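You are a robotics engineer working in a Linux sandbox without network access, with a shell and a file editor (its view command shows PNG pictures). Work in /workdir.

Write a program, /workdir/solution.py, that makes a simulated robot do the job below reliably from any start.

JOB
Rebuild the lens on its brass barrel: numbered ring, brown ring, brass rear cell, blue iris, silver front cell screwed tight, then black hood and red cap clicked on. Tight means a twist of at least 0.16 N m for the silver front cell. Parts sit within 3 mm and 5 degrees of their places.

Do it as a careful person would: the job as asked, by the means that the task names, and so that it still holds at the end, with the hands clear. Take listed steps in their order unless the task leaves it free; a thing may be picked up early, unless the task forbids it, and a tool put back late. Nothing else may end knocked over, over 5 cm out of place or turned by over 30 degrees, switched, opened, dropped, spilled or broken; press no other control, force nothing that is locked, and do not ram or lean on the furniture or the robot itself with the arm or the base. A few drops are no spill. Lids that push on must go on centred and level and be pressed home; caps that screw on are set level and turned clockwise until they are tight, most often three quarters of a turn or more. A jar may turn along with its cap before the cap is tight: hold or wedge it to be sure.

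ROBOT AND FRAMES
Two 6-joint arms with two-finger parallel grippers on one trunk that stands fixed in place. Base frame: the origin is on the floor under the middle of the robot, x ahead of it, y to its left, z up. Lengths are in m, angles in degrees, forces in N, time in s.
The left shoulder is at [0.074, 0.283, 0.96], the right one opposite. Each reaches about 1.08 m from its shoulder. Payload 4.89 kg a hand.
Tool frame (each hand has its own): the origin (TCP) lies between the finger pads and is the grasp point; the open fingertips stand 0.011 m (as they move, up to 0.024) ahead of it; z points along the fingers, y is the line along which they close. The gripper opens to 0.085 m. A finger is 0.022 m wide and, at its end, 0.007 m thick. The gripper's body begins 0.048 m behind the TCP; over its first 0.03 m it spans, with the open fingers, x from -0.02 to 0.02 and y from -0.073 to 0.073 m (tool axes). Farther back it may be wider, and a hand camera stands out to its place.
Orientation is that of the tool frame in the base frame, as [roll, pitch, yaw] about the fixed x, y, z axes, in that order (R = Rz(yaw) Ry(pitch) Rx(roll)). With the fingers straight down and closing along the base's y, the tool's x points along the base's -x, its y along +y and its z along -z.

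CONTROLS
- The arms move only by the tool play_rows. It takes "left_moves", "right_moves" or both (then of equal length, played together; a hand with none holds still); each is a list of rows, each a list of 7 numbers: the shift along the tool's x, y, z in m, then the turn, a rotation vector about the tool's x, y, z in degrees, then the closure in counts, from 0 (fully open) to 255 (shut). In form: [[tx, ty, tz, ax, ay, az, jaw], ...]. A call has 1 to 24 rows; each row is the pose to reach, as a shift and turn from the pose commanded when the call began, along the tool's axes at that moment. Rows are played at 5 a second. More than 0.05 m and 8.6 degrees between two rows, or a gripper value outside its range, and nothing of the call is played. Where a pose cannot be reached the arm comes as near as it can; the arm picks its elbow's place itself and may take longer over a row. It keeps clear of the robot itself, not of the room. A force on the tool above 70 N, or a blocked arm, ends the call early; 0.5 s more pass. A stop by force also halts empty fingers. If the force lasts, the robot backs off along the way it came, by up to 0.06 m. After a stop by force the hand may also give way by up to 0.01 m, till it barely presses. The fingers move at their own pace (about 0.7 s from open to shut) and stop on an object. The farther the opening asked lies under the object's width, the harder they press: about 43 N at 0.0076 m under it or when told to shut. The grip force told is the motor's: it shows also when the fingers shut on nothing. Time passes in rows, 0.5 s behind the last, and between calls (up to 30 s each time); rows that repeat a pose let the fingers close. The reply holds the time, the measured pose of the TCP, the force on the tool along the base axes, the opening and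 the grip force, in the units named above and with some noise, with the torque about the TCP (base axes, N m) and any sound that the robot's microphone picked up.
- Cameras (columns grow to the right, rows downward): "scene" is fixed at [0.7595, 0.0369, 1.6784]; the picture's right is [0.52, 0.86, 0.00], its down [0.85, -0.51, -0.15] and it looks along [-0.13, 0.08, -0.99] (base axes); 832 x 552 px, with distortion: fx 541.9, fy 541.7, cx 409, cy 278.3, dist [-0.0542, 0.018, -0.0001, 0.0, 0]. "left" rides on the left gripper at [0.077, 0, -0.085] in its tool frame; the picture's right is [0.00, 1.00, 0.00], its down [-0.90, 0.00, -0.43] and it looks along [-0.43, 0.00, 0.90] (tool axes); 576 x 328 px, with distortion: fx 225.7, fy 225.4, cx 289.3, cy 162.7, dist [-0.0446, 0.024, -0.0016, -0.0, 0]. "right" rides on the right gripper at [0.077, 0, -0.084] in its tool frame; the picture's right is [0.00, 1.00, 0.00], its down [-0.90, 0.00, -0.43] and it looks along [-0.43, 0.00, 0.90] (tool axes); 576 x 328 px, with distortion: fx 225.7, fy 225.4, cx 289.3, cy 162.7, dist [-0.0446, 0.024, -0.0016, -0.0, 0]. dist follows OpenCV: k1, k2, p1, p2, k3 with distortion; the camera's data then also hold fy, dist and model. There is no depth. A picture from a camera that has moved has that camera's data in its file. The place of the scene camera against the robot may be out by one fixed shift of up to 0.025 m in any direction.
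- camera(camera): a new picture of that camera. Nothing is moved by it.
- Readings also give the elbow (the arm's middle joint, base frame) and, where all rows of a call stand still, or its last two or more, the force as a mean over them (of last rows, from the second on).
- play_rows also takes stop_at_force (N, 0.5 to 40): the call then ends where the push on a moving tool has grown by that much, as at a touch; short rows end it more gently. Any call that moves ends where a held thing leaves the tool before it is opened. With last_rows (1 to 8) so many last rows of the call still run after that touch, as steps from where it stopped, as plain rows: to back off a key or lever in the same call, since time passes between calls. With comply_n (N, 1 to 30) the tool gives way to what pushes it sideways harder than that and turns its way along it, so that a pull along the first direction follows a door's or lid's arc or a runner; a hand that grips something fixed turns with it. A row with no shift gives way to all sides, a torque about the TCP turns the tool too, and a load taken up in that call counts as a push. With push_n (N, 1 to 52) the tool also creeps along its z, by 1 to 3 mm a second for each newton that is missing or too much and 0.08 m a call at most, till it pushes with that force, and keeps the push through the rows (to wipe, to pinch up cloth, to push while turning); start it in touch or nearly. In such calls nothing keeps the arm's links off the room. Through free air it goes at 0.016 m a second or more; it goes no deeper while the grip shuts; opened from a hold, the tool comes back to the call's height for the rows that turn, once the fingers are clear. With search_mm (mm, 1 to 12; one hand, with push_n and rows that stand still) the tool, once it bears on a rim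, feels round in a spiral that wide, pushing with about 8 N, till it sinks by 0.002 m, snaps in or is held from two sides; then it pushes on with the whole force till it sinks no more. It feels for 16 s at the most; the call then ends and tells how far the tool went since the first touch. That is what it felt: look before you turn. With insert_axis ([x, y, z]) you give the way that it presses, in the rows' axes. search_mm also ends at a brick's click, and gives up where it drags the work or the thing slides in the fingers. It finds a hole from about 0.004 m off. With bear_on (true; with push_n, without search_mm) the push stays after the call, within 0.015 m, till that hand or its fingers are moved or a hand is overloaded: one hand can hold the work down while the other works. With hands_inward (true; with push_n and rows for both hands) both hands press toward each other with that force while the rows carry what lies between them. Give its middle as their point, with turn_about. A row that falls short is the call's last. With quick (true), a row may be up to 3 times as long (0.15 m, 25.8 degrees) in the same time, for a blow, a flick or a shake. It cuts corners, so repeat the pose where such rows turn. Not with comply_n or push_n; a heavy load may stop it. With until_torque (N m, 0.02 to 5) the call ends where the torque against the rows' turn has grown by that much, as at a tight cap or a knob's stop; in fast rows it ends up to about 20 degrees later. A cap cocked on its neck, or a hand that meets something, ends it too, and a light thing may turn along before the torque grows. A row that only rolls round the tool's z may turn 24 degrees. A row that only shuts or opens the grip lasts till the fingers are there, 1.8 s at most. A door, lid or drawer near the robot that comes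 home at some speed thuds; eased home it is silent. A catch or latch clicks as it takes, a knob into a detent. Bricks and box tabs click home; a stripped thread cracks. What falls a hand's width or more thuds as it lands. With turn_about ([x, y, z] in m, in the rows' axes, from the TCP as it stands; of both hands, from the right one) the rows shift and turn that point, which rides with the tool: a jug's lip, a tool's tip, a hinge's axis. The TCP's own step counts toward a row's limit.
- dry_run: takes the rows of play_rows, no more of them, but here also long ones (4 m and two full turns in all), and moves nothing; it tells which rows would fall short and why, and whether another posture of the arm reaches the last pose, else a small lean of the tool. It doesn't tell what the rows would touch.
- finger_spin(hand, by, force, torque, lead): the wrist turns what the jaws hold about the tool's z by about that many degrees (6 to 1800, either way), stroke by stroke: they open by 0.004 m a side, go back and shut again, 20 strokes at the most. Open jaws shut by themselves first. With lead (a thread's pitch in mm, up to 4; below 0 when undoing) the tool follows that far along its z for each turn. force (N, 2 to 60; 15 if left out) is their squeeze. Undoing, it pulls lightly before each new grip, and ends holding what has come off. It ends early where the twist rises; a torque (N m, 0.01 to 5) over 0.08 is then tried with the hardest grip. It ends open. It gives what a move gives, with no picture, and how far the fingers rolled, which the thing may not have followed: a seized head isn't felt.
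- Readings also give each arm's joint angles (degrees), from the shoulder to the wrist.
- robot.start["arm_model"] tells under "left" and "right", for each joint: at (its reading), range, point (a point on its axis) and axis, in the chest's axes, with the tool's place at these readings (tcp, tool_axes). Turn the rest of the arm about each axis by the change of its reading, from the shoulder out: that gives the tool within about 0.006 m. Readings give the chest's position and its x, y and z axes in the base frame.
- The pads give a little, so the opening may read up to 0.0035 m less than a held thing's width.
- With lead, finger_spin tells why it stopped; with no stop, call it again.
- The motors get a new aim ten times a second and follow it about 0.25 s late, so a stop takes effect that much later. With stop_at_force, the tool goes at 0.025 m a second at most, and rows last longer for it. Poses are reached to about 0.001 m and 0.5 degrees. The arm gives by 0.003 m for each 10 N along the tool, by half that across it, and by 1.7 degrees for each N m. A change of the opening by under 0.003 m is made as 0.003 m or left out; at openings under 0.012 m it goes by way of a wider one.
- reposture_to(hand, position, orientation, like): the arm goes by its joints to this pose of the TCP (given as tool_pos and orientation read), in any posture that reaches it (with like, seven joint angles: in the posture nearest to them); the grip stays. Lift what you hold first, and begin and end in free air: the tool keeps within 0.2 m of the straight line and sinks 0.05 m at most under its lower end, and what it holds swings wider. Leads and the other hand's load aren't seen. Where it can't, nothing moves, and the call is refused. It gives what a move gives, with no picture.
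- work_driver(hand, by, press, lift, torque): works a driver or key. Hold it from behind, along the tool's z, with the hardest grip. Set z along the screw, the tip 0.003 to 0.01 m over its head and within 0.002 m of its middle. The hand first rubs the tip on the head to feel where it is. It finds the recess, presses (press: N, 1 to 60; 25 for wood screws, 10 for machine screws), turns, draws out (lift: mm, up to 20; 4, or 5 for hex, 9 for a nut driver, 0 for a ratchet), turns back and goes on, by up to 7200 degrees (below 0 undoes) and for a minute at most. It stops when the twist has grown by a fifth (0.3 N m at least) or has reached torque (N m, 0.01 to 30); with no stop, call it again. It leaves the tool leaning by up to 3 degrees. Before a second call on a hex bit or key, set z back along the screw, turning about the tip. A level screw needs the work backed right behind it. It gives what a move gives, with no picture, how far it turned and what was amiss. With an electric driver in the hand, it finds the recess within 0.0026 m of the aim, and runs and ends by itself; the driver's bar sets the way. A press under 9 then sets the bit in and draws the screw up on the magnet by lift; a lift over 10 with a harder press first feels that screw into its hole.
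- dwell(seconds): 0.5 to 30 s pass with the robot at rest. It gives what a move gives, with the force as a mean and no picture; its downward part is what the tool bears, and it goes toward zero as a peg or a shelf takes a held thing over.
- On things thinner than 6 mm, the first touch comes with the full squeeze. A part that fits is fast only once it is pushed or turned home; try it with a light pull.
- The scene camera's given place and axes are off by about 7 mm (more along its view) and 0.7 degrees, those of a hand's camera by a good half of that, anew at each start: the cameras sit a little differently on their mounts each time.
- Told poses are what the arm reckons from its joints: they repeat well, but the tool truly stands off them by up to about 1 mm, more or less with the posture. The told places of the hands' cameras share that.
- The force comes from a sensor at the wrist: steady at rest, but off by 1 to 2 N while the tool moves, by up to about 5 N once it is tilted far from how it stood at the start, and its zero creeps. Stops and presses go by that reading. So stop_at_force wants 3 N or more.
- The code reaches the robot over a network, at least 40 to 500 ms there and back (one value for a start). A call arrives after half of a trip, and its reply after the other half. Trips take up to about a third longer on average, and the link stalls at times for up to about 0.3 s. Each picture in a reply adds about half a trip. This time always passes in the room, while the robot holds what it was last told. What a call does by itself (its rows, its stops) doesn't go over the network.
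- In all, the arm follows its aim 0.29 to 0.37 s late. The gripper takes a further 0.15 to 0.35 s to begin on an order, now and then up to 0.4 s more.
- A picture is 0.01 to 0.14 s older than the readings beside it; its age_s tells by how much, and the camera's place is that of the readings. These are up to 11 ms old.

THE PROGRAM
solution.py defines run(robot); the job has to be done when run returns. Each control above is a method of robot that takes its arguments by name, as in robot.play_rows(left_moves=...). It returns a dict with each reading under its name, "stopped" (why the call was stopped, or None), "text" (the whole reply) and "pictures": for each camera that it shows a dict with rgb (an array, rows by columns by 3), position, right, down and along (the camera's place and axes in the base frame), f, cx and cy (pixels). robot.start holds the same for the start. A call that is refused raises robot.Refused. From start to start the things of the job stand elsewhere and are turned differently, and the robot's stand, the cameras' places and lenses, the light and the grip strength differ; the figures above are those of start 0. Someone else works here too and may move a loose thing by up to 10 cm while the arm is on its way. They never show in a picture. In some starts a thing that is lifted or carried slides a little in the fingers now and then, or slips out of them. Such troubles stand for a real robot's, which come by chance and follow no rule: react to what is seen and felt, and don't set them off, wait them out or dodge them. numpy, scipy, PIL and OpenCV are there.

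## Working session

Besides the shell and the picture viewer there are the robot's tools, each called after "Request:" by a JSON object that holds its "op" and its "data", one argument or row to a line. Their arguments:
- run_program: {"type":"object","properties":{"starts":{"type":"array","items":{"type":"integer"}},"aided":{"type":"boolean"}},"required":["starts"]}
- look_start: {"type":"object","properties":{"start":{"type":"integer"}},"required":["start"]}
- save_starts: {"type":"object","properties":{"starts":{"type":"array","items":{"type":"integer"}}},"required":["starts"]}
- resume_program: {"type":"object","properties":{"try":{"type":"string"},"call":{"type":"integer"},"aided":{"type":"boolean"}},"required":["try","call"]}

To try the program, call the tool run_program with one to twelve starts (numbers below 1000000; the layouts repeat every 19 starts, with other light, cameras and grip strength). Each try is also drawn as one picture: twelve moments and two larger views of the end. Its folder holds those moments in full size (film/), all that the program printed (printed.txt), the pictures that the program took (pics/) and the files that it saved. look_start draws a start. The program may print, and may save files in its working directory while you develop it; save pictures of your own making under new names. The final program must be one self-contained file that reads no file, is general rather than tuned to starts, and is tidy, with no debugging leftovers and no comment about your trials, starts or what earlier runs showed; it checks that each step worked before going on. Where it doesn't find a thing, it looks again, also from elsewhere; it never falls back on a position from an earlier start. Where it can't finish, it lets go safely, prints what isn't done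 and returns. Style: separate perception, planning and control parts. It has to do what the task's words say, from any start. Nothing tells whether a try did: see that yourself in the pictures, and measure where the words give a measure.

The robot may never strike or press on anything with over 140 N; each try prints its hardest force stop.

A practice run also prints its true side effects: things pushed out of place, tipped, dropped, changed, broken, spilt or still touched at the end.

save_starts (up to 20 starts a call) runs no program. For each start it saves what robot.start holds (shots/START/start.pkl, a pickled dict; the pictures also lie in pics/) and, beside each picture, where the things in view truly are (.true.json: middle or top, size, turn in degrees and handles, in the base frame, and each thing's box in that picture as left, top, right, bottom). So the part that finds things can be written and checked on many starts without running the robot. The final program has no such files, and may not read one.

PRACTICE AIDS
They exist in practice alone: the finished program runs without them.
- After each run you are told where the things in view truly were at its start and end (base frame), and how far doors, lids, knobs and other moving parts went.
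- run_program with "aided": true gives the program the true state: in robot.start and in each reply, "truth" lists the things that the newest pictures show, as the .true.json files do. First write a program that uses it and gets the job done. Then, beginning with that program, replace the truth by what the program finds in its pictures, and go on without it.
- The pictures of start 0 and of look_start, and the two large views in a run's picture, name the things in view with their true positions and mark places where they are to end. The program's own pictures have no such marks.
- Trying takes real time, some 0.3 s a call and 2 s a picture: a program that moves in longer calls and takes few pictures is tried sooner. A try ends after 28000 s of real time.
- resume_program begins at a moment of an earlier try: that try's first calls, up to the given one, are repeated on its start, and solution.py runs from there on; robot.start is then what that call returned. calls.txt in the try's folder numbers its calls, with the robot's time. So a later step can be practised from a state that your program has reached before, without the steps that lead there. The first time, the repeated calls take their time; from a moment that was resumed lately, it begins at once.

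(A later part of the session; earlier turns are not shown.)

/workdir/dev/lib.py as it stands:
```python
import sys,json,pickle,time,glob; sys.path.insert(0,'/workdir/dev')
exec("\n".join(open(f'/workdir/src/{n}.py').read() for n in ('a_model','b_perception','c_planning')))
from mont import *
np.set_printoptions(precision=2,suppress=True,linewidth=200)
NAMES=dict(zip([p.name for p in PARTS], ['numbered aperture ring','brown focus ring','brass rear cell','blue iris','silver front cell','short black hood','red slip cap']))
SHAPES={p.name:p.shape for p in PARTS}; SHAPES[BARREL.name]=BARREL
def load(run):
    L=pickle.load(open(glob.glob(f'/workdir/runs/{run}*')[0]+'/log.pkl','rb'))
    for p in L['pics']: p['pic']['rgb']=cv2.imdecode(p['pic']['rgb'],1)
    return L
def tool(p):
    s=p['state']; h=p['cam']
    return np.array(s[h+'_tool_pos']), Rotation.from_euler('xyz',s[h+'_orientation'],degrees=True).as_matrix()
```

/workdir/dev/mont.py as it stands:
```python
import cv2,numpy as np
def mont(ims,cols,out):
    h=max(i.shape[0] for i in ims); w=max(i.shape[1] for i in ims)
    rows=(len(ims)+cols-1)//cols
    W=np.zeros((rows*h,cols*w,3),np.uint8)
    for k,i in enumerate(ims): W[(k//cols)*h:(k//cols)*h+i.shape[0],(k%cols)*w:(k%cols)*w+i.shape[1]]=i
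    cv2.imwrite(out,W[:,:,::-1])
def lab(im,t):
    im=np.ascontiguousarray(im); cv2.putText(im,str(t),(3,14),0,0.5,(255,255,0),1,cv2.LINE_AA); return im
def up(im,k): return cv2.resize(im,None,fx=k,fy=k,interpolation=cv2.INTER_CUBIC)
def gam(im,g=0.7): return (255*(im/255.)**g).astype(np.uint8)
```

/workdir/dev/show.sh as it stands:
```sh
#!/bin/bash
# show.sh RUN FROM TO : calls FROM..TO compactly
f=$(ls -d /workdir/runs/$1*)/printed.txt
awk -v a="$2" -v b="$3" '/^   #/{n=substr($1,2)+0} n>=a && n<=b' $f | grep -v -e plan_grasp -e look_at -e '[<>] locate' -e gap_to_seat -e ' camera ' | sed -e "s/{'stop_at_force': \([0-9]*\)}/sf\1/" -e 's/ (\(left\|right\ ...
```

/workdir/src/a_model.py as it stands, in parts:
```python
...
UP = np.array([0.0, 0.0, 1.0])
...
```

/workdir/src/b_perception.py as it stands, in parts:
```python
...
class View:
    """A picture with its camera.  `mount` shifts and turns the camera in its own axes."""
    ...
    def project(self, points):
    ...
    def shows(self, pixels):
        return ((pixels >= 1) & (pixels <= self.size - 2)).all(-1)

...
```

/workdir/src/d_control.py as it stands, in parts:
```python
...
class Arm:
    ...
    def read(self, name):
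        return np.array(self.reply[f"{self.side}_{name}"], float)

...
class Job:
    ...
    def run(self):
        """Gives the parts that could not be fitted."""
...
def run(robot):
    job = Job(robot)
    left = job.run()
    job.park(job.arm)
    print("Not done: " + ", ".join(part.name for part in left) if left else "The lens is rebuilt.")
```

```bash
cd /workdir && dev/show.sh 013_start16 112 133 210; echo; dev/show.sh 013_start5 108 120 210
```

```text
#112 t225 r 3x[0.2,-0.1,-59.6][0,0,0,130]  -> [784.9,42.5,872.6] [-179.9,-0.2,-156.5] F [-0.1,-0.3,-0.6] M [0.03,-0.04,-0.04] w 42.0 0.0  
#113 t228 r 11x[60.2,-269.6,11.6][0,0,19,2]  -> [837.2,-228.6,860.4] [179.6,-0.1,-175.7] F [-0.5,0.5,0.5] M [-0.08,-0.07,-0.03] w 84.4 0.1  
< find_shape (brass rear cell,[837.05,-228.88,740.22]) = S([835.07,-226.47,740.22] lean 0.0 m 0.99)   TRUTH [0.836,-0.226,0.749] z [0.74,0.759] tilt 0
> note (brass rear cell,[835.07,-226.47,740.22])
> pick (brass rear cell,P([835.07,-226.47,773.68] y64 t0))
#115 t231 r 10x[1.8,2.5,7.7][0,0,-60,151]  -> [835.3,-226.5,852.8] [-179.9,0.2,-115.5] F [-0.4,-0.1,0.5] M [0.0,-0.07,-0.01] w 34.4 0.1  
#116 t234 r 10x[0.1,0.1,44.4][0,0,0,151] sf6 -> [835.6,-226.7,808.0] [-179.9,0.2,-115.6] F [-0.2,-0.1,0.2] M [0.0,-0.04,0.01] w 34.4 0.0  
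< find_shape (brass rear cell,[835.07,-226.47,740.22]) = S([835.95,-227.22,740.22] lean 0.0 m 0.76)   TRUTH [0.836,-0.226,0.749] z [0.74,0.759] tilt 0
#118 t238 r 13x[0.3,-0.9,34.8][0,0,0,151] sf5 -> [836.4,-226.9,774.0] [-179.9,0.2,-115.6] F [-0.2,-0.5,0.5] M [0.06,-0.04,-0.02] w 34.4 0.2  
> grip (brass rear cell,[835.95,-227.22,740.22])
#119 t240 r 2x[0,0,0,255]  -> [836.4,-226.9,774.0] [-179.9,0.2,-115.6] F [-0.2,-0.3,0.3] M [0.05,-0.02,-0.02] w 21.7 37.6  
> set_on (brass rear cell)
#120 t241 r 4x[-0.5,-0.3,-80.5][0,0,0,255]  -> [836.3,-227.0,853.9] [-179.9,0.2,-115.6] F [-0.6,0.6,-0.5] M [-0.1,-0.1,-0.04] w 21.7 37.8  
#121 t244 r 11x[-220.2,163.3,0.6][0,0,41,255]  -> [784.7,42.2,854.3] [-179.9,0.0,-156.4] F [-0.2,-0.2,-0.3] M [0.01,-0.05,-0.01] w 21.7 37.9  
> check_hold (brass rear cell)
< find_shape (brass rear cell,[784.18,41.91,820.52]) = S([782.02,40.98,824.37] lean 0.0 m 0.91)   TRUTH [0.786,0.042,0.83] z [0.82,0.839] tilt 0
< find_held (brass rear cell,[784.18,41.91,820.52]) = S([781.71,40.8,824.84] lean 1.9 m 0.87)   TRUTH [0.786,0.042,0.83] z [0.82,0.839] tilt 0
#123 t246 r 6x[-3.2,0.1,17.5][0,0,0,255] sf4 -> [787.1,44.1,836.8] [-179.9,0.0,-156.3] F [-0.1,-0.1,0.2] M [-0.01,-0.04,0.0] w 21.7 37.7  
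#124 t248 r 18x[0.0,0.0,20.0][0,0,0,255] sf4 -> [787.4,43.8,833.8] [-179.9,0.0,-156.3] F [-0.2,-0.6,0.9] M [0.08,-0.07,-0.01] w 21.7 38.4 stopped in row 6
#125 t255 r 4x[0,0,0,255] {'push_n': 8,'search_mm': 3} -> [783.7,42.5,825.6] [-179.9,0.0,-156.3] F [0.0,-0.5,1.0] M [0.03,-0.05,-0.01] w 21.7 37.9 stopped in row 4 (right hand): it sank and bears again,or is he
> check_hold (brass rear cell)
< find_shape (brass rear cell,[780.7,41.13,796.14]) = S([783.04,41.91,792.94] lean 0.0 m 0.74)   TRUTH [0.785,0.043,0.802] z [0.792,0.811] tilt 0
< find_held (brass rear cell,[780.7,41.13,796.14]) = S([780.46,42.26,797.05] lean 6.4 m 0.79)   TRUTH [0.785,0.043,0.802] z [0.792,0.811] tilt 0
#127 t256 r 2x[0.0,-0.0,-28.6][0,0,0,255]  -> [783.7,42.6,853.8] [-179.9,-0.1,-156.3] F [-0.3,0.2,-0.7] M [-0.03,-0.08,-0.02] w 21.7 37.4  
#128 t257 r 2x[-0.4,-0.5,-0.1][0,0,0,255]  -> [784.7,42.0,853.9] [-179.9,0.0,-156.3] F [0.1,0.3,-0.6] M [-0.06,-0.01,-0.02] w 21.7 37.7  
> check_hold (brass rear cell)
< find_shape (brass rear cell,[781.91,40.72,825.35]) = S([782.05,40.83,823.92] lean 0.0 m 0.87)   TRUTH [0.786,0.042,0.829] z [0.82,0.839] tilt 0
< find_held (brass rear cell,[781.91,40.72,825.35]) = S([781.75,40.59,824.5] lean 2.0 m 0.89)   TRUTH [0.786,0.042,0.829] z [0.82,0.839] tilt 0
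#130 t260 r 6x[-3.0,0.1,18.3][0,0,0,255] sf4 -> [786.9,44.0,836.0] [-179.9,0.0,-156.3] F [-0.1,0.1,0.1] M [-0.02,-0.03,-0.01] w 21.7 37.3  
#131 t261 r 18x[0.0,0.0,20.0][0,0,0,255] sf4 -> [786.9,43.9,833.6] [-179.9,0.0,-156.3] F [-0.2,-0.1,1.2] M [-0.01,-0.05,-0.02] w 21.7 38.2 stopped in row 6
#132 t268 r 4x[0,0,0,255] {'push_n': 8,'search_mm': 3} -> [783.9,42.7,825.7] [-179.8,-0.1,-156.3] F [-0.4,-0.5,1.5] M [0.05,-0.13,-0.03] w 21.7 38.2 stopped in row 4 (right hand): it sank and bears again,or is 
> check_hold (brass rear cell)
< find_shape (brass rear cell,[781.09,41.36,797.16]) = S([779.96,41.12,797.96] lean 0.0 m 0.73)   TRUTH [0.785,0.043,0.802] z [0.792,0.811] tilt 0
< find_held (brass rear cell,[781.09,41.36,797.16]) = S([779.85,41.96,798.17] lean 6.1 m 0.79)   TRUTH [0.785,0.043,0.802] z [0.792,0.811] tilt 0

#108 t192 r 13x[0.4,-0.0,35.1][0,0,0,124] sf5 -> [492.4,21.6,764.2] [-179.9,0.0,-147.0] F [-0.1,0.7,0.5] M [-0.12,0.0,0.02] w 44.3 0.0  
> grip (blue iris,[492.15,21.89,739.94])
#109 t194 r 2x[0,0,0,255]  -> [492.4,21.6,764.3] [-179.9,0.0,-147.0] F [-0.1,0.4,0.6] M [-0.08,0.01,0.02] w 30.9 47.6  
> set_on (blue iris)
#110 t196 r 5x[-0.1,-0.4,-99.5][0,0,0,255]  -> [492.5,21.7,864.2] [-179.9,0.0,-147.0] F [-0.1,0.5,-0.2] M [-0.08,0.0,0.01] w 30.4 47.8  
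#111 t198 r 9x[-159.1,-163.5,0.0][0,0,12,255]  -> [715.9,-29.4,863.9] [179.9,-0.1,-159.2] F [-0.1,0.3,0.3] M [-0.06,0.0,0.01] w 0.0 34.6 stopped in row 9 (right hand): the held thing left the tool; the commande
blue iris: stopped in row 9 (right hand): the held thing left the tool; the commanded pose is now the measured one
> recover (blue iris)
> fit (blue iris)
> take (blue iris)
#112 t199 r 2x[0.0,0.0,-20.9][0,0,0,255]  -> [715.3,-29.2,885.0] [179.9,0.0,-159.1] F [0.3,0.3,0.2] M [-0.06,0.06,0.01] w 0.0 35.0  
#113 t201 r 2x[-0.2,-0.1,12.9][0,0,0,2]  -> [715.8,-28.8,871.8] [179.9,-0.2,-159.1] F [0.1,0.5,0.4] M [-0.07,0.02,0.03] w 84.8 0.1  
< find_shape (blue iris,[715.9,-29.4,739.94]) = S([737.47,-86.39,739.94] lean 0.0 m 0.50)   TRUTH [0.735,-0.085,0.749] z [0.74,0.759] tilt 172
#115 t204 r 13x[0.0,-61.1,-0.1][0,0,-85,2]  -> [737.7,-86.2,872.3] [-179.8,0.0,-73.9] F [0.1,0.5,0.3] M [-0.08,0.04,0.01] w 84.8 0.0  
< find_shape (blue iris,[737.47,-86.39,739.94]) = S([734.77,-85.7,739.94] lean 0.0 m 0.43)   TRUTH [0.735,-0.085,0.749] z [0.74,0.759] tilt 172
> note (blue iris,[734.77,-85.7,739.94])
> pick (blue iris,P([734.77,-85.7,764.83] y106 t0))
#117 t206 r 2x[-1.4,2.5,9.3][0,0,0,124]  -> [734.5,-85.8,862.9] [180.0,0.0,-74.0] F [0.2,0.6,0.7] M [-0.1,0.05,0.02] w 44.1 0.0  
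#118 t209 r 14x[-0.0,-0.1,63.0][0,0,0,124] sf6 -> [734.6,-85.5,799.8] [180.0,0.0,-74.0] F [-0.2,0.3,0.7] M [-0.06,-0.03,0.01] w 44.1 0.1  
< find_shape (blue iris,[734.77,-85.7,739.94]) = S([734.88,-84.7,739.94] lean 0.0 m 0.39)   TRUTH [0.735,-0.085,0.749] z [0.74,0.759] tilt 172
#120 t213 r 13x[-0.9,-0.4,35.0][0,0,0,124] sf5 -> [734.6,-84.8,764.8] [-179.9,0.0,-74.0] F [0.4,-0.6,1.1] M [-0.08,-0.01,-0.01] w 44.1 0.2  
> grip (blue iris,[734.88,-84.7,739.94])
```

```bash
cd /workdir && cat > dev/t_held.py <<'E'
exec(open('/workdir/dev/lib.py').read())
import os
out=[]
for d in sorted(glob.glob('/workdir/runs/01[23]_*')):
    L=load(os.path.basename(d)+'/../'+os.path.basename(d)) if 0 else pickle.load(open(d+'/log.pkl','rb'))
    for f in L['fits']:
        if f['name']!='find_held': continue
        p=L['pics'][f['pic']]; pos,R=tool(p)
        t=[t for t in p['truth'] if t['name']==NAMES[f['shape']]]
        if not t: continue
        t=t[0]; sh=SHAPES[f['shape']]
        true=np.array(t['centre'])-UP*sh.height/2
        exp=f['args'][0]; 
        dt=R.T@(true-exp)*1e3; ds=R.T@(f['res']['foot']-exp)*1e3 if f['res'] else np.full(3,np.nan)
        out.append((f['shape'],os.path.basename(d)[4:],f['pic'],dt,ds,t['tilt'],f['res'] and round(f['res']['lean'],1),f['res'] and round(f['res']['match'],2)))
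seen=set()
for o in sorted(out,key=lambda o:o[0]):
    k=(o[0],o[1])
    if k in seen: continue
    seen.add(k); print('%-18s %-8s %3d'%o[:3],'true',np.round(o[3],1),'seen',np.round(o[4],1),*o[5:])
E
python3 dev/t_held.py
```

```text
black hood         start0    34 true [-0.5 -0.8 -3.3] seen [-0.9  0.  -2.5] 0 1.8 0.96
black hood         start10   35 true [ 0.1 -0.5  0.2] seen [-0.2  0.   0.3] 0 1.2 0.96
black hood         start11   32 true [0.  0.2 6.6] seen [0.8 0.2 6. ] 1 2.6 0.84
black hood         start2    32 true [-0.7 -0.   0.1] seen [-0.1 -0.   0.2] 0 1.3 0.95
black hood         start3    32 true [-1.2 -0.3  0.8] seen [-0.7 -0.   1.2] 0 1.4 0.95
black hood         start4    38 true [-0.4 -0.2  0.5] seen [-0.   0.1  1. ] 0 2.7 0.91
black hood         start6    36 true [-0.7 -0.6  0. ] seen [-0.6 -0.   1. ] 0 1.2 0.95
black hood         start7    36 true [-0.8 -0.3 -0.4] seen [-0.7  0.   0.6] 0 1.3 0.94
black hood         start8    35 true [-0.6  0.4  0. ] seen [-0.5 -0.1  0.6] 0 1.1 0.97
blue iris          start0    28 true [ 0.4 -0.5  1. ] seen [ 0.5  0.  -0.1] 0 1.0 0.93
blue iris          start5    26 true [ 0.5  0.8 -2.9] seen [ 0.5 -0.2 -2.8] 1 1.5 0.93
blue iris          start10   29 true [-0.2 -0.4  0.7] seen [ 1.1  0.  -1.2] 0 1.0 0.99
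blue iris          start11   26 true [ 0.4  0.1 -0.3] seen [ 1.8  0.3 -2.3] 0 1.4 0.96
blue iris          start2    26 true [0.1 0.2 0.1] seen [ 1.6  0.1 -1.8] 0 1.5 0.99
blue iris          start3    26 true [-0.3 -0.6  0.9] seen [ 0.7  0.1 -0.6] 0 1.0 0.97
blue iris          start4    29 true [ 0.3 -0.7 -0.7] seen [ 1.4  0.1 -1.5] 0 1.9 0.86
blue iris          start6    27 true [-0.9  0.5  7.8] seen [0.2 0.  7.8] 1 1.7 0.97
blue iris          start7    28 true [-0.4 -0.1 -0.2] seen [ 0.6 -0.  -0.7] 0 0.8 0.85
blue iris          start8    29 true [-0.5  0.3  0.8] seen [ 0.7  0.  -0.8] 0 1.0 0.95
brass rear cell    start0    25 true [ 0.  -0.3  0.1] seen [ 1.   0.  -1.6] 0 0.6 0.99
brass rear cell    start5    23 true [ 0.7  0.8 -0.9] seen [ 1.3 -0.2 -1.6] 0 2.1 0.94
brass rear cell    start10   26 true [ 0.1 -0.2 -0.5] seen [ 0.4 -0.  -0.4] 0 0.8 0.95
brass rear cell    start11   23 true [-0.3 -0.6 -0.2] seen [ 1.3  0.2 -1.6] 0 0.8 0.98
brass rear cell    start16   28 true [-1.7 -0.6  0. ] seen [ 2.7 -0.  -4.3] 0 1.9 0.87
brass rear cell    start2    23 true [-0.2 -0.1  0.5] seen [ 1.   0.1 -1. ] 0 0.7 0.94
brass rear cell    start3    23 true [-0.6 -0.5  0.9] seen [-0.1 -0.   0.4] 0 1.1 0.97
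brass rear cell    start4    26 true [ 0.5 -0.7 -0.1] seen [ 1.1  0.3 -0.1] 0 2.0 0.97
brass rear cell    start6    24 true [-1.  -0.5  1.2] seen [-0.4 -0.   0.8] 0 0.2 0.9
brass rear cell    start7    25 true [0.3 0.3 0.5] seen [ 1.8 -0.1 -2.7] 0 0.7 0.93
brass rear cell    start8    26 true [-0.4  0.6  0.6] seen [ 0.3 -0.2 -0.2] 0 0.8 1.0
brown ring         start0    20 true [-0.1 -0.   1. ] seen [-0.3 -0.   0.5] 1 0.6 0.84
brown ring         start4    23 true [-0.8 -0.4  0.9] seen [-0.2  0.1  0.5] 0 1.3 0.71
brown ring         start5    20 true [ 0.1  0.4 -0.4] seen [-0.9  0.   0.8] 0 0.9 0.82
brown ring         start9    20 true [ 0.7 -0.2 -0.3] seen [ 0.2  0.2 -0.2] 0 0.9 0.82
brown ring         start1    20 true [-0.1 -0.6  0.6] seen [ 0.4  0.3 -0.3] 0 1.0 0.79
brown ring         start10   20 true [0.4 0.1 0.5] seen [ 0.6  0.1 -0.5] 0 0.2 0.79
brown ring         start11   20 true [-0.4 -0.5  0.1] seen [ 0.5  0.3 -0.7] 0 0.7 0.77
brown ring         start16   25 true [-1.7 -0.1  0.8] seen [ 1.3  0.  -1.2] 0 0.4 0.81
brown ring         start18   20 true [-0.3 -0.1 -0.2] seen [-0.   0.1  0.2] 0 0.7 0.88
brown ring         start2    20 true [ 0.3 -0.6  0.6] seen [ 0.5  0.1 -0.1] 0 0.3 0.78
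brown ring         start3    20 true [ 0.4 -0.   1.3] seen [0.  0.  0.4] 0 0.7 0.85
brown ring         start6    20 true [-0.8 -0.5  1.1] seen [-0.6  0.1  0.9] 0 0.4 0.89
brown ring         start7    22 true [0.4 0.1 0.1] seen [ 0.3 -0.   0.4] 0 0.5 0.88
brown ring         start8    20 true [-1.6  0.   1.2] seen [-0.2  0.1  0. ] 0 0.8 0.84
numbered ring      start0    17 true [-0.1 -0.2  0.2] seen [nan nan nan] 0 None None
numbered ring      start4    17 true [-1.  -0.5  0.1] seen [ 1.3 -0.1 -2.5] 0 1.7 0.7
numbered ring      start5    17 true [ 0.7  0.4 -0.5] seen [ 0.4 -0.2 -0.7] 0 0.4 0.91
numbered ring      start9    17 true [-0.5 -0.4  0.3] seen [ 1.5  0.2 -2.4] 0 0.3 0.85
numbered ring      start1    17 true [-0.2  0.3  0.8] seen [ 2.   0.2 -2.2] 0 0.8 0.84
numbered ring      start10   17 true [ 0.4 -0.5  0. ] seen [ 1.2 -0.2 -1. ] 0 1.0 0.82
numbered ring      start11   17 true [ 0.5 -0.2 -0.1] seen [ 2.1  0.3 -2.2] 0 0.4 0.89
numbered ring      start16   19 true [0.4 0.6 0.2] seen [ 1.6 -0.1 -1.4] 0 0.4 0.89
numbered ring      start18   17 true [ 0.3 -0.2 -1.2] seen [ 1.1  0.  -2.2] 0 0.7 0.9
numbered ring      start2    17 true [0.1 0.2 0.5] seen [ 2.2  0.  -2.4] 0 1.0 0.88
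numbered ring      start3    17 true [0.6 0.1 1.2] seen [ 1.2  0.  -1. ] 0 0.1 0.92
numbered ring      start6    17 true [ 0.1 -0.1  1. ] seen [ 1.5  0.2 -1.5] 0 1.1 0.74
numbered ring      start7    17 true [0.5 0.3 0.5] seen [ 1.1 -0.  -1.4] 0 0.5 0.85
numbered ring      start8    17 true [-0.9 -0.4  0.6] seen [ 1.5  0.1 -2.2] 0 1.3 0.85
red cap            start0    37 true [ 0.1 -0.6 -0.2] seen [0.4 0.  0.1] 0 1.4 0.98
red cap            start10   38 true [ 0.7 -0.1  0.2] seen [ 0.7 -0.1  0. ] 0 1.3 0.96
red cap            start11   35 true [-0.4  0.2 -0.2] seen [ 0.9  0.1 -0.6] 0 1.9 0.89
red cap            start2    35 true [ 0.1 -0.1 -0.4] seen [ 0.7 -0.1 -0.3] 0 1.5 0.95
red cap            start3    35 true [-1.2 -0.1  0.6] seen [-0.5 -0.   1.2] 0 2.1 0.93
red cap            start4    41 true [-0.1  0.1 -4.9] seen [-0.3 -0.1 -4.3] 0 2.9 0.95
red cap            start6    39 true [-0.3  0.5  0.8] seen [-0.1  0.   1. ] 0 1.0 0.94
red cap            start7    40 true [-0.4 -0.   0.3] seen [ 0.2 -0.1  0.3] 0 1.3 0.91
red cap            start8    38 true [-0.6  0.5  0.1] seen [-0.3 -0.   0.5] 0 1.5 0.9
silver front cell  start0    31 true [-0.1 -0.   0.3] seen [-0.1  0.  -0.2] 0 0.1 1.0
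silver front cell  start5    32 true [0.5 0.8 0.2] seen [ 0.3 -0.1 -0.1] 0 0.1 1.0
silver front cell  start10   32 true [-0.2  0.8 -0.1] seen [ 0.3  0.2 -0.5] 1 0.6 1.0
silver front cell  start11   29 true [-0.4 -0.2  0.6] seen [ 0.9  0.2 -0.9] 1 0.4 1.0
silver front cell  start2    29 true [-0.3 -0.1  0.6] seen [ 0.1  0.1 -0.2] 0 0.2 1.0
silver front cell  start3    29 true [-1.4 -0.6  0.7] seen [-0.7  0.1  0.5] 0 0.1 1.0
silver front cell  start4    32 true [-0.2 -0.5  0.1] seen [-0.4  0.1  0.3] 0 0.2 1.0
silver front cell  start6    33 true [-0.9 -0.5  0.3] seen [-0.2  0.1  0.5] 0 0.4 1.0
silver front cell  start7    33 true [-0.4  0.6  0.1] seen [ 0.1 -0.1 -0.2] 0 0.5 1.0
silver front cell  start8    32 true [-0.4  0.2  0.6] seen [-0.3 -0.1  0.3] 0 0.1 1.0
```

```bash
cd /workdir && cat > dev/t_crop.py <<'E'
exec(open('/workdir/dev/lib.py').read())
def crops(run,name,cond,size=45,k=5,maxn=6):
    L=load(run); ims=[]
    for i,p in enumerate(L['pics']):
        t=[t for t in p['truth'] or [] if t['name']==NAMES[name]]
        if not t or not cond(t[0]): continue
        t=t[0]; v=View(p['pic']); c=v.project(np.array(t['centre'],float))
        if not v.shows(c): continue
        s=size if p['cam']!='scene' else size//2
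        im=cv2.getRectSubPix(p['pic']['rgb'],(2*s,2*s),tuple(map(float,c)))
        ims.append(lab(gam(up(im,k*size/s*0.7)),f"{run[4:]} {i} {p['cam'][0]} t{t['tilt']} d{np.linalg.norm(v.position-t['centre'])*1e3:.0f}"))
    return ims[:maxn]
if __name__=='__main__':
    ims=[]
    for r in ('012_start9','013_start1','013_start18'):
        ims+=crops(r+'/',"brass rear cell",lambda t:t['tilt']>20,maxn=3) if 0 else crops(r,"brass rear cell",lambda t:t['tilt']>20,maxn=3)
    ims+=crops('013_start5',"blue iris",lambda t:t['tilt']>20,maxn=6)
    mont(ims,5,'/tmp/m.png')
E
sed -i "s#glob.glob(f'/workdir/runs/{run}\*')\[0\]#f'/workdir/runs/{run}'#" dev/lib.py; sed -i 's#f=$(ls -d /workdir/runs/$1\*)/printed.txt#f=/workdir/runs/$1/log.txt; [ -f $f ] || f=/workdir/runs/$1/printed.txt#' dev/show.sh; python3 dev/t_crop.py; python3 - <<'E'
import pickle
L=pickle.load(open('/workdir/runs/013_start1/log.pkl','rb'))
print([t for t in L['pics'][-1]['truth'] if 'rear' in t['name']])
E
```

```text
[{'name': 'brass rear cell', 'centre': [0.927, -0.143, 0.751], 'size': [0.022, 0.022, 0.019], 'yaw': 67.0, 'tilt': 90, 'foot_top_z': [0.738, 0.765]}]
```

View /tmp/m.png

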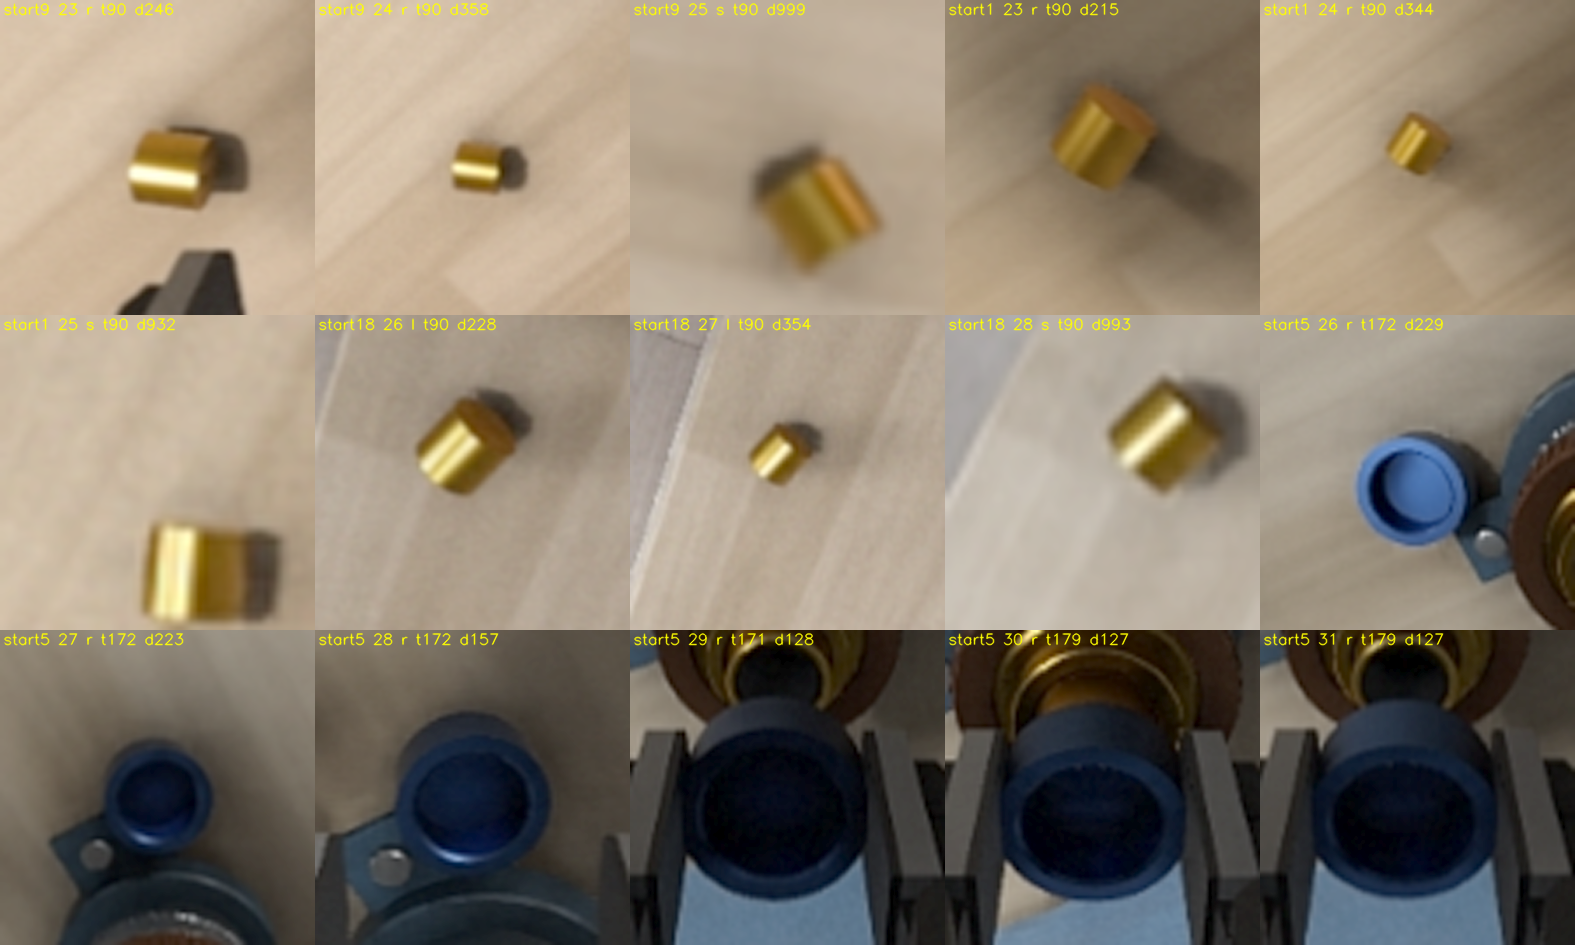

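```bash
cd /workdir && for r in 013_start16 013_start6 013_start7 013_start1 013_start18; do echo == $r; grep -n -e TRUTH -e 'left the tool;' -e ' > grip' runs/$r/printed.txt | grep -B1 -A2 '#.*left the tool' | sed -e 's/, /,/g' -e 's/F \[.*\] w/w/' -e 's/stopped in row \([0-9]*\).*/STOP \1/' | cut -c1-200; done; grep -n "thud\|heard" runs/013_start*/printed.txt | grep -v snap | head; grep -n "left the tool" -A3 runs/013_start1/calls.txt | head -5; ls runs/013_start4/film; python3 - <<'E'
import pickle,numpy as np
st=pickle.load(open('/workdir/shots/0/start.pkl','rb'))
m=st['arm_model']['right']
for k,v in m.items(): print(k,v)
E
```

```text
== 013_start16
119: > grip (numbered ring,[712.87,-60.41,740.22])
122:   #52 t96 l 4x[-0.1,-0.1,-89.2][0,0,0,255]  -> [713.0,-60.7,850.2] [179.8,-0.3,138.1] w 38.4 1.6 STOP 4
123:numbered ring: STOP 4
135: < find_shape (numbered ring,[712.87,-60.41,740.22]) = S([712.61,-60.43,740.22] lean 0.0 m 0.97) (0.1s)   TRUTH [0.713,-0.06,0.746] z [0.74,0.752] tilt 0
--
457: < find_held (brass rear cell,[780.6,41.04,797.04]) = S([780.36,42.44,797.67] lean 7.1 m 0.85) (0.1s)   TRUTH [0.785,0.043,0.802] z [0.792,0.811] tilt 0
462:   #212 t423 r 11x[48.9,-272.2,0.0][0,0,0,255]  -> [848.9,-226.1,854.3] [180.0,-0.1,-156.2] w 0.0 27.7 STOP 11
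508:<run_path>.Trouble: STOP 11
== 013_start6
291: > grip (silver front cell,[637.34,179.94,740.32])
294:   #129 t274 r 5x[0.2,0.3,-102.1][0,0,0,255]  -> [636.6,179.6,865.0] [179.9,0.1,-112.9] w 40.6 0.0 STOP 5
295:silver front cell: STOP 5
307: < find_shape (silver front cell,[637.34,179.94,740.32]) = S([643.29,212.73,740.32] lean 0.0 m 1.00) (0.1s)   TRUTH [0.644,0.213,0.755] z [0.74,0.77] tilt 0
== 013_start7
160: > grip (brown ring,[741.59,-0.42,739.93])
163:   #70 t164 l 4x[0.0,-0.1,-88.0][0,0,0,255]  -> [741.6,0.5,849.1] [179.7,0.4,112.9] w 35.6 1.8 STOP 4
164:brown ring: STOP 4
176: < find_shape (brown ring,[741.59,-0.42,739.93]) = S([745.02,1.69,739.93] lean 0.0 m 0.97) (0.2s)   TRUTH [0.745,0.002,0.75] z [0.74,0.76] tilt 0
--
313: > grip (silver front cell,[522.61,188.38,739.93])
316:   #136 t318 l 5x[0.5,-0.5,-102.0][0,0,0,255]  -> [522.2,188.2,863.8] [-180.0,0.2,138.4] w 6.5 2.0 STOP 5
317:silver front cell: STOP 5
329: < find_shape (silver front cell,[522.61,188.38,739.93]) = S([534.98,196.31,739.93] lean 0.0 m 1.00) (0.1s)   TRUTH [0.535,0.197,0.755] z [0.74,0.77] tilt 0
== 013_start1
207: > grip (brass rear cell,[914.9,-138.39,740.62])
210:   #94 t194 r 4x[-0.4,0.0,-80.5][0,0,0,255]  -> [915.5,-138.0,854.7] [-179.9,-0.1,-155.3] w 0.0 32.6 STOP 4
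211:brass rear cell: STOP 4
222: < find_shape (brass rear cell,[915.5,-138.0,740.62]) = None (0.1s)   TRUTH [0.927,-0.143,0.751] z [0.738,0.765] tilt 90
== 013_start18
224: > grip (brass rear cell,[826.39,-50.79,739.42])
227:   #101 t248 l 4x[-0.2,-0.2,-80.6][0,0,0,255]  -> [826.4,-50.9,853.8] [-179.9,-0.2,-142.9] w 0.0 33.9 STOP 4
228:brass rear cell: STOP 4
239: < find_shape (brass rear cell,[826.4,-50.9,739.42]) = None (0.1s)   TRUTH [0.849,-0.094,0.751] z [0.739,0.763] tilt 90
00_0s.png
01_24s.png
02_64s.png
03_90s.png
04_115s.png
05_148s.png
06_199s.png
07_250s.png
08_312s.png
09_394s.png
10_536s.png
11_625s.png
at [18.61, 11.77, 0.0, 95.37, 107.16, 89.97, 18.6]
range [[-170.0, 170.0], [-95.0, 112.0], [0.0, 0.0], [2.0, 164.0], [-66.0, 273.0], [-170.0, 170.0], [-175.0, 175.0]]
point [[0.06, -0.42, 0.0], [0.016, -0.2892, 0.0], [0.016, -0.2892, 0.0], [0.1399, -0.3857, 0.4161], [0.4949, -0.2661, 0.3006], [0.4544, -0.1458, 0.3006], [0.5492, -0.1138, 0.2006]]
axis [[0.0, 0.0, 1.0], [-0.3192, 0.9477, 0.0], [0.0, 0.0, 0.0], [-0.3192, 0.9477, 0.0], [0.3192, -0.9477, 0.0], [-0.9477, -0.3192, -0.0005], [0.0002, 0.0007, -1.0]]
slides [False, False, False, False, False, False, False]
tcp [0.5492, -0.1137, 0.0586]
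tool_axes [[-1.0, -0.0002, -0.0002], [-0.0002, 1.0, 0.0007], [0.0002, 0.0007, -1.0]]
```

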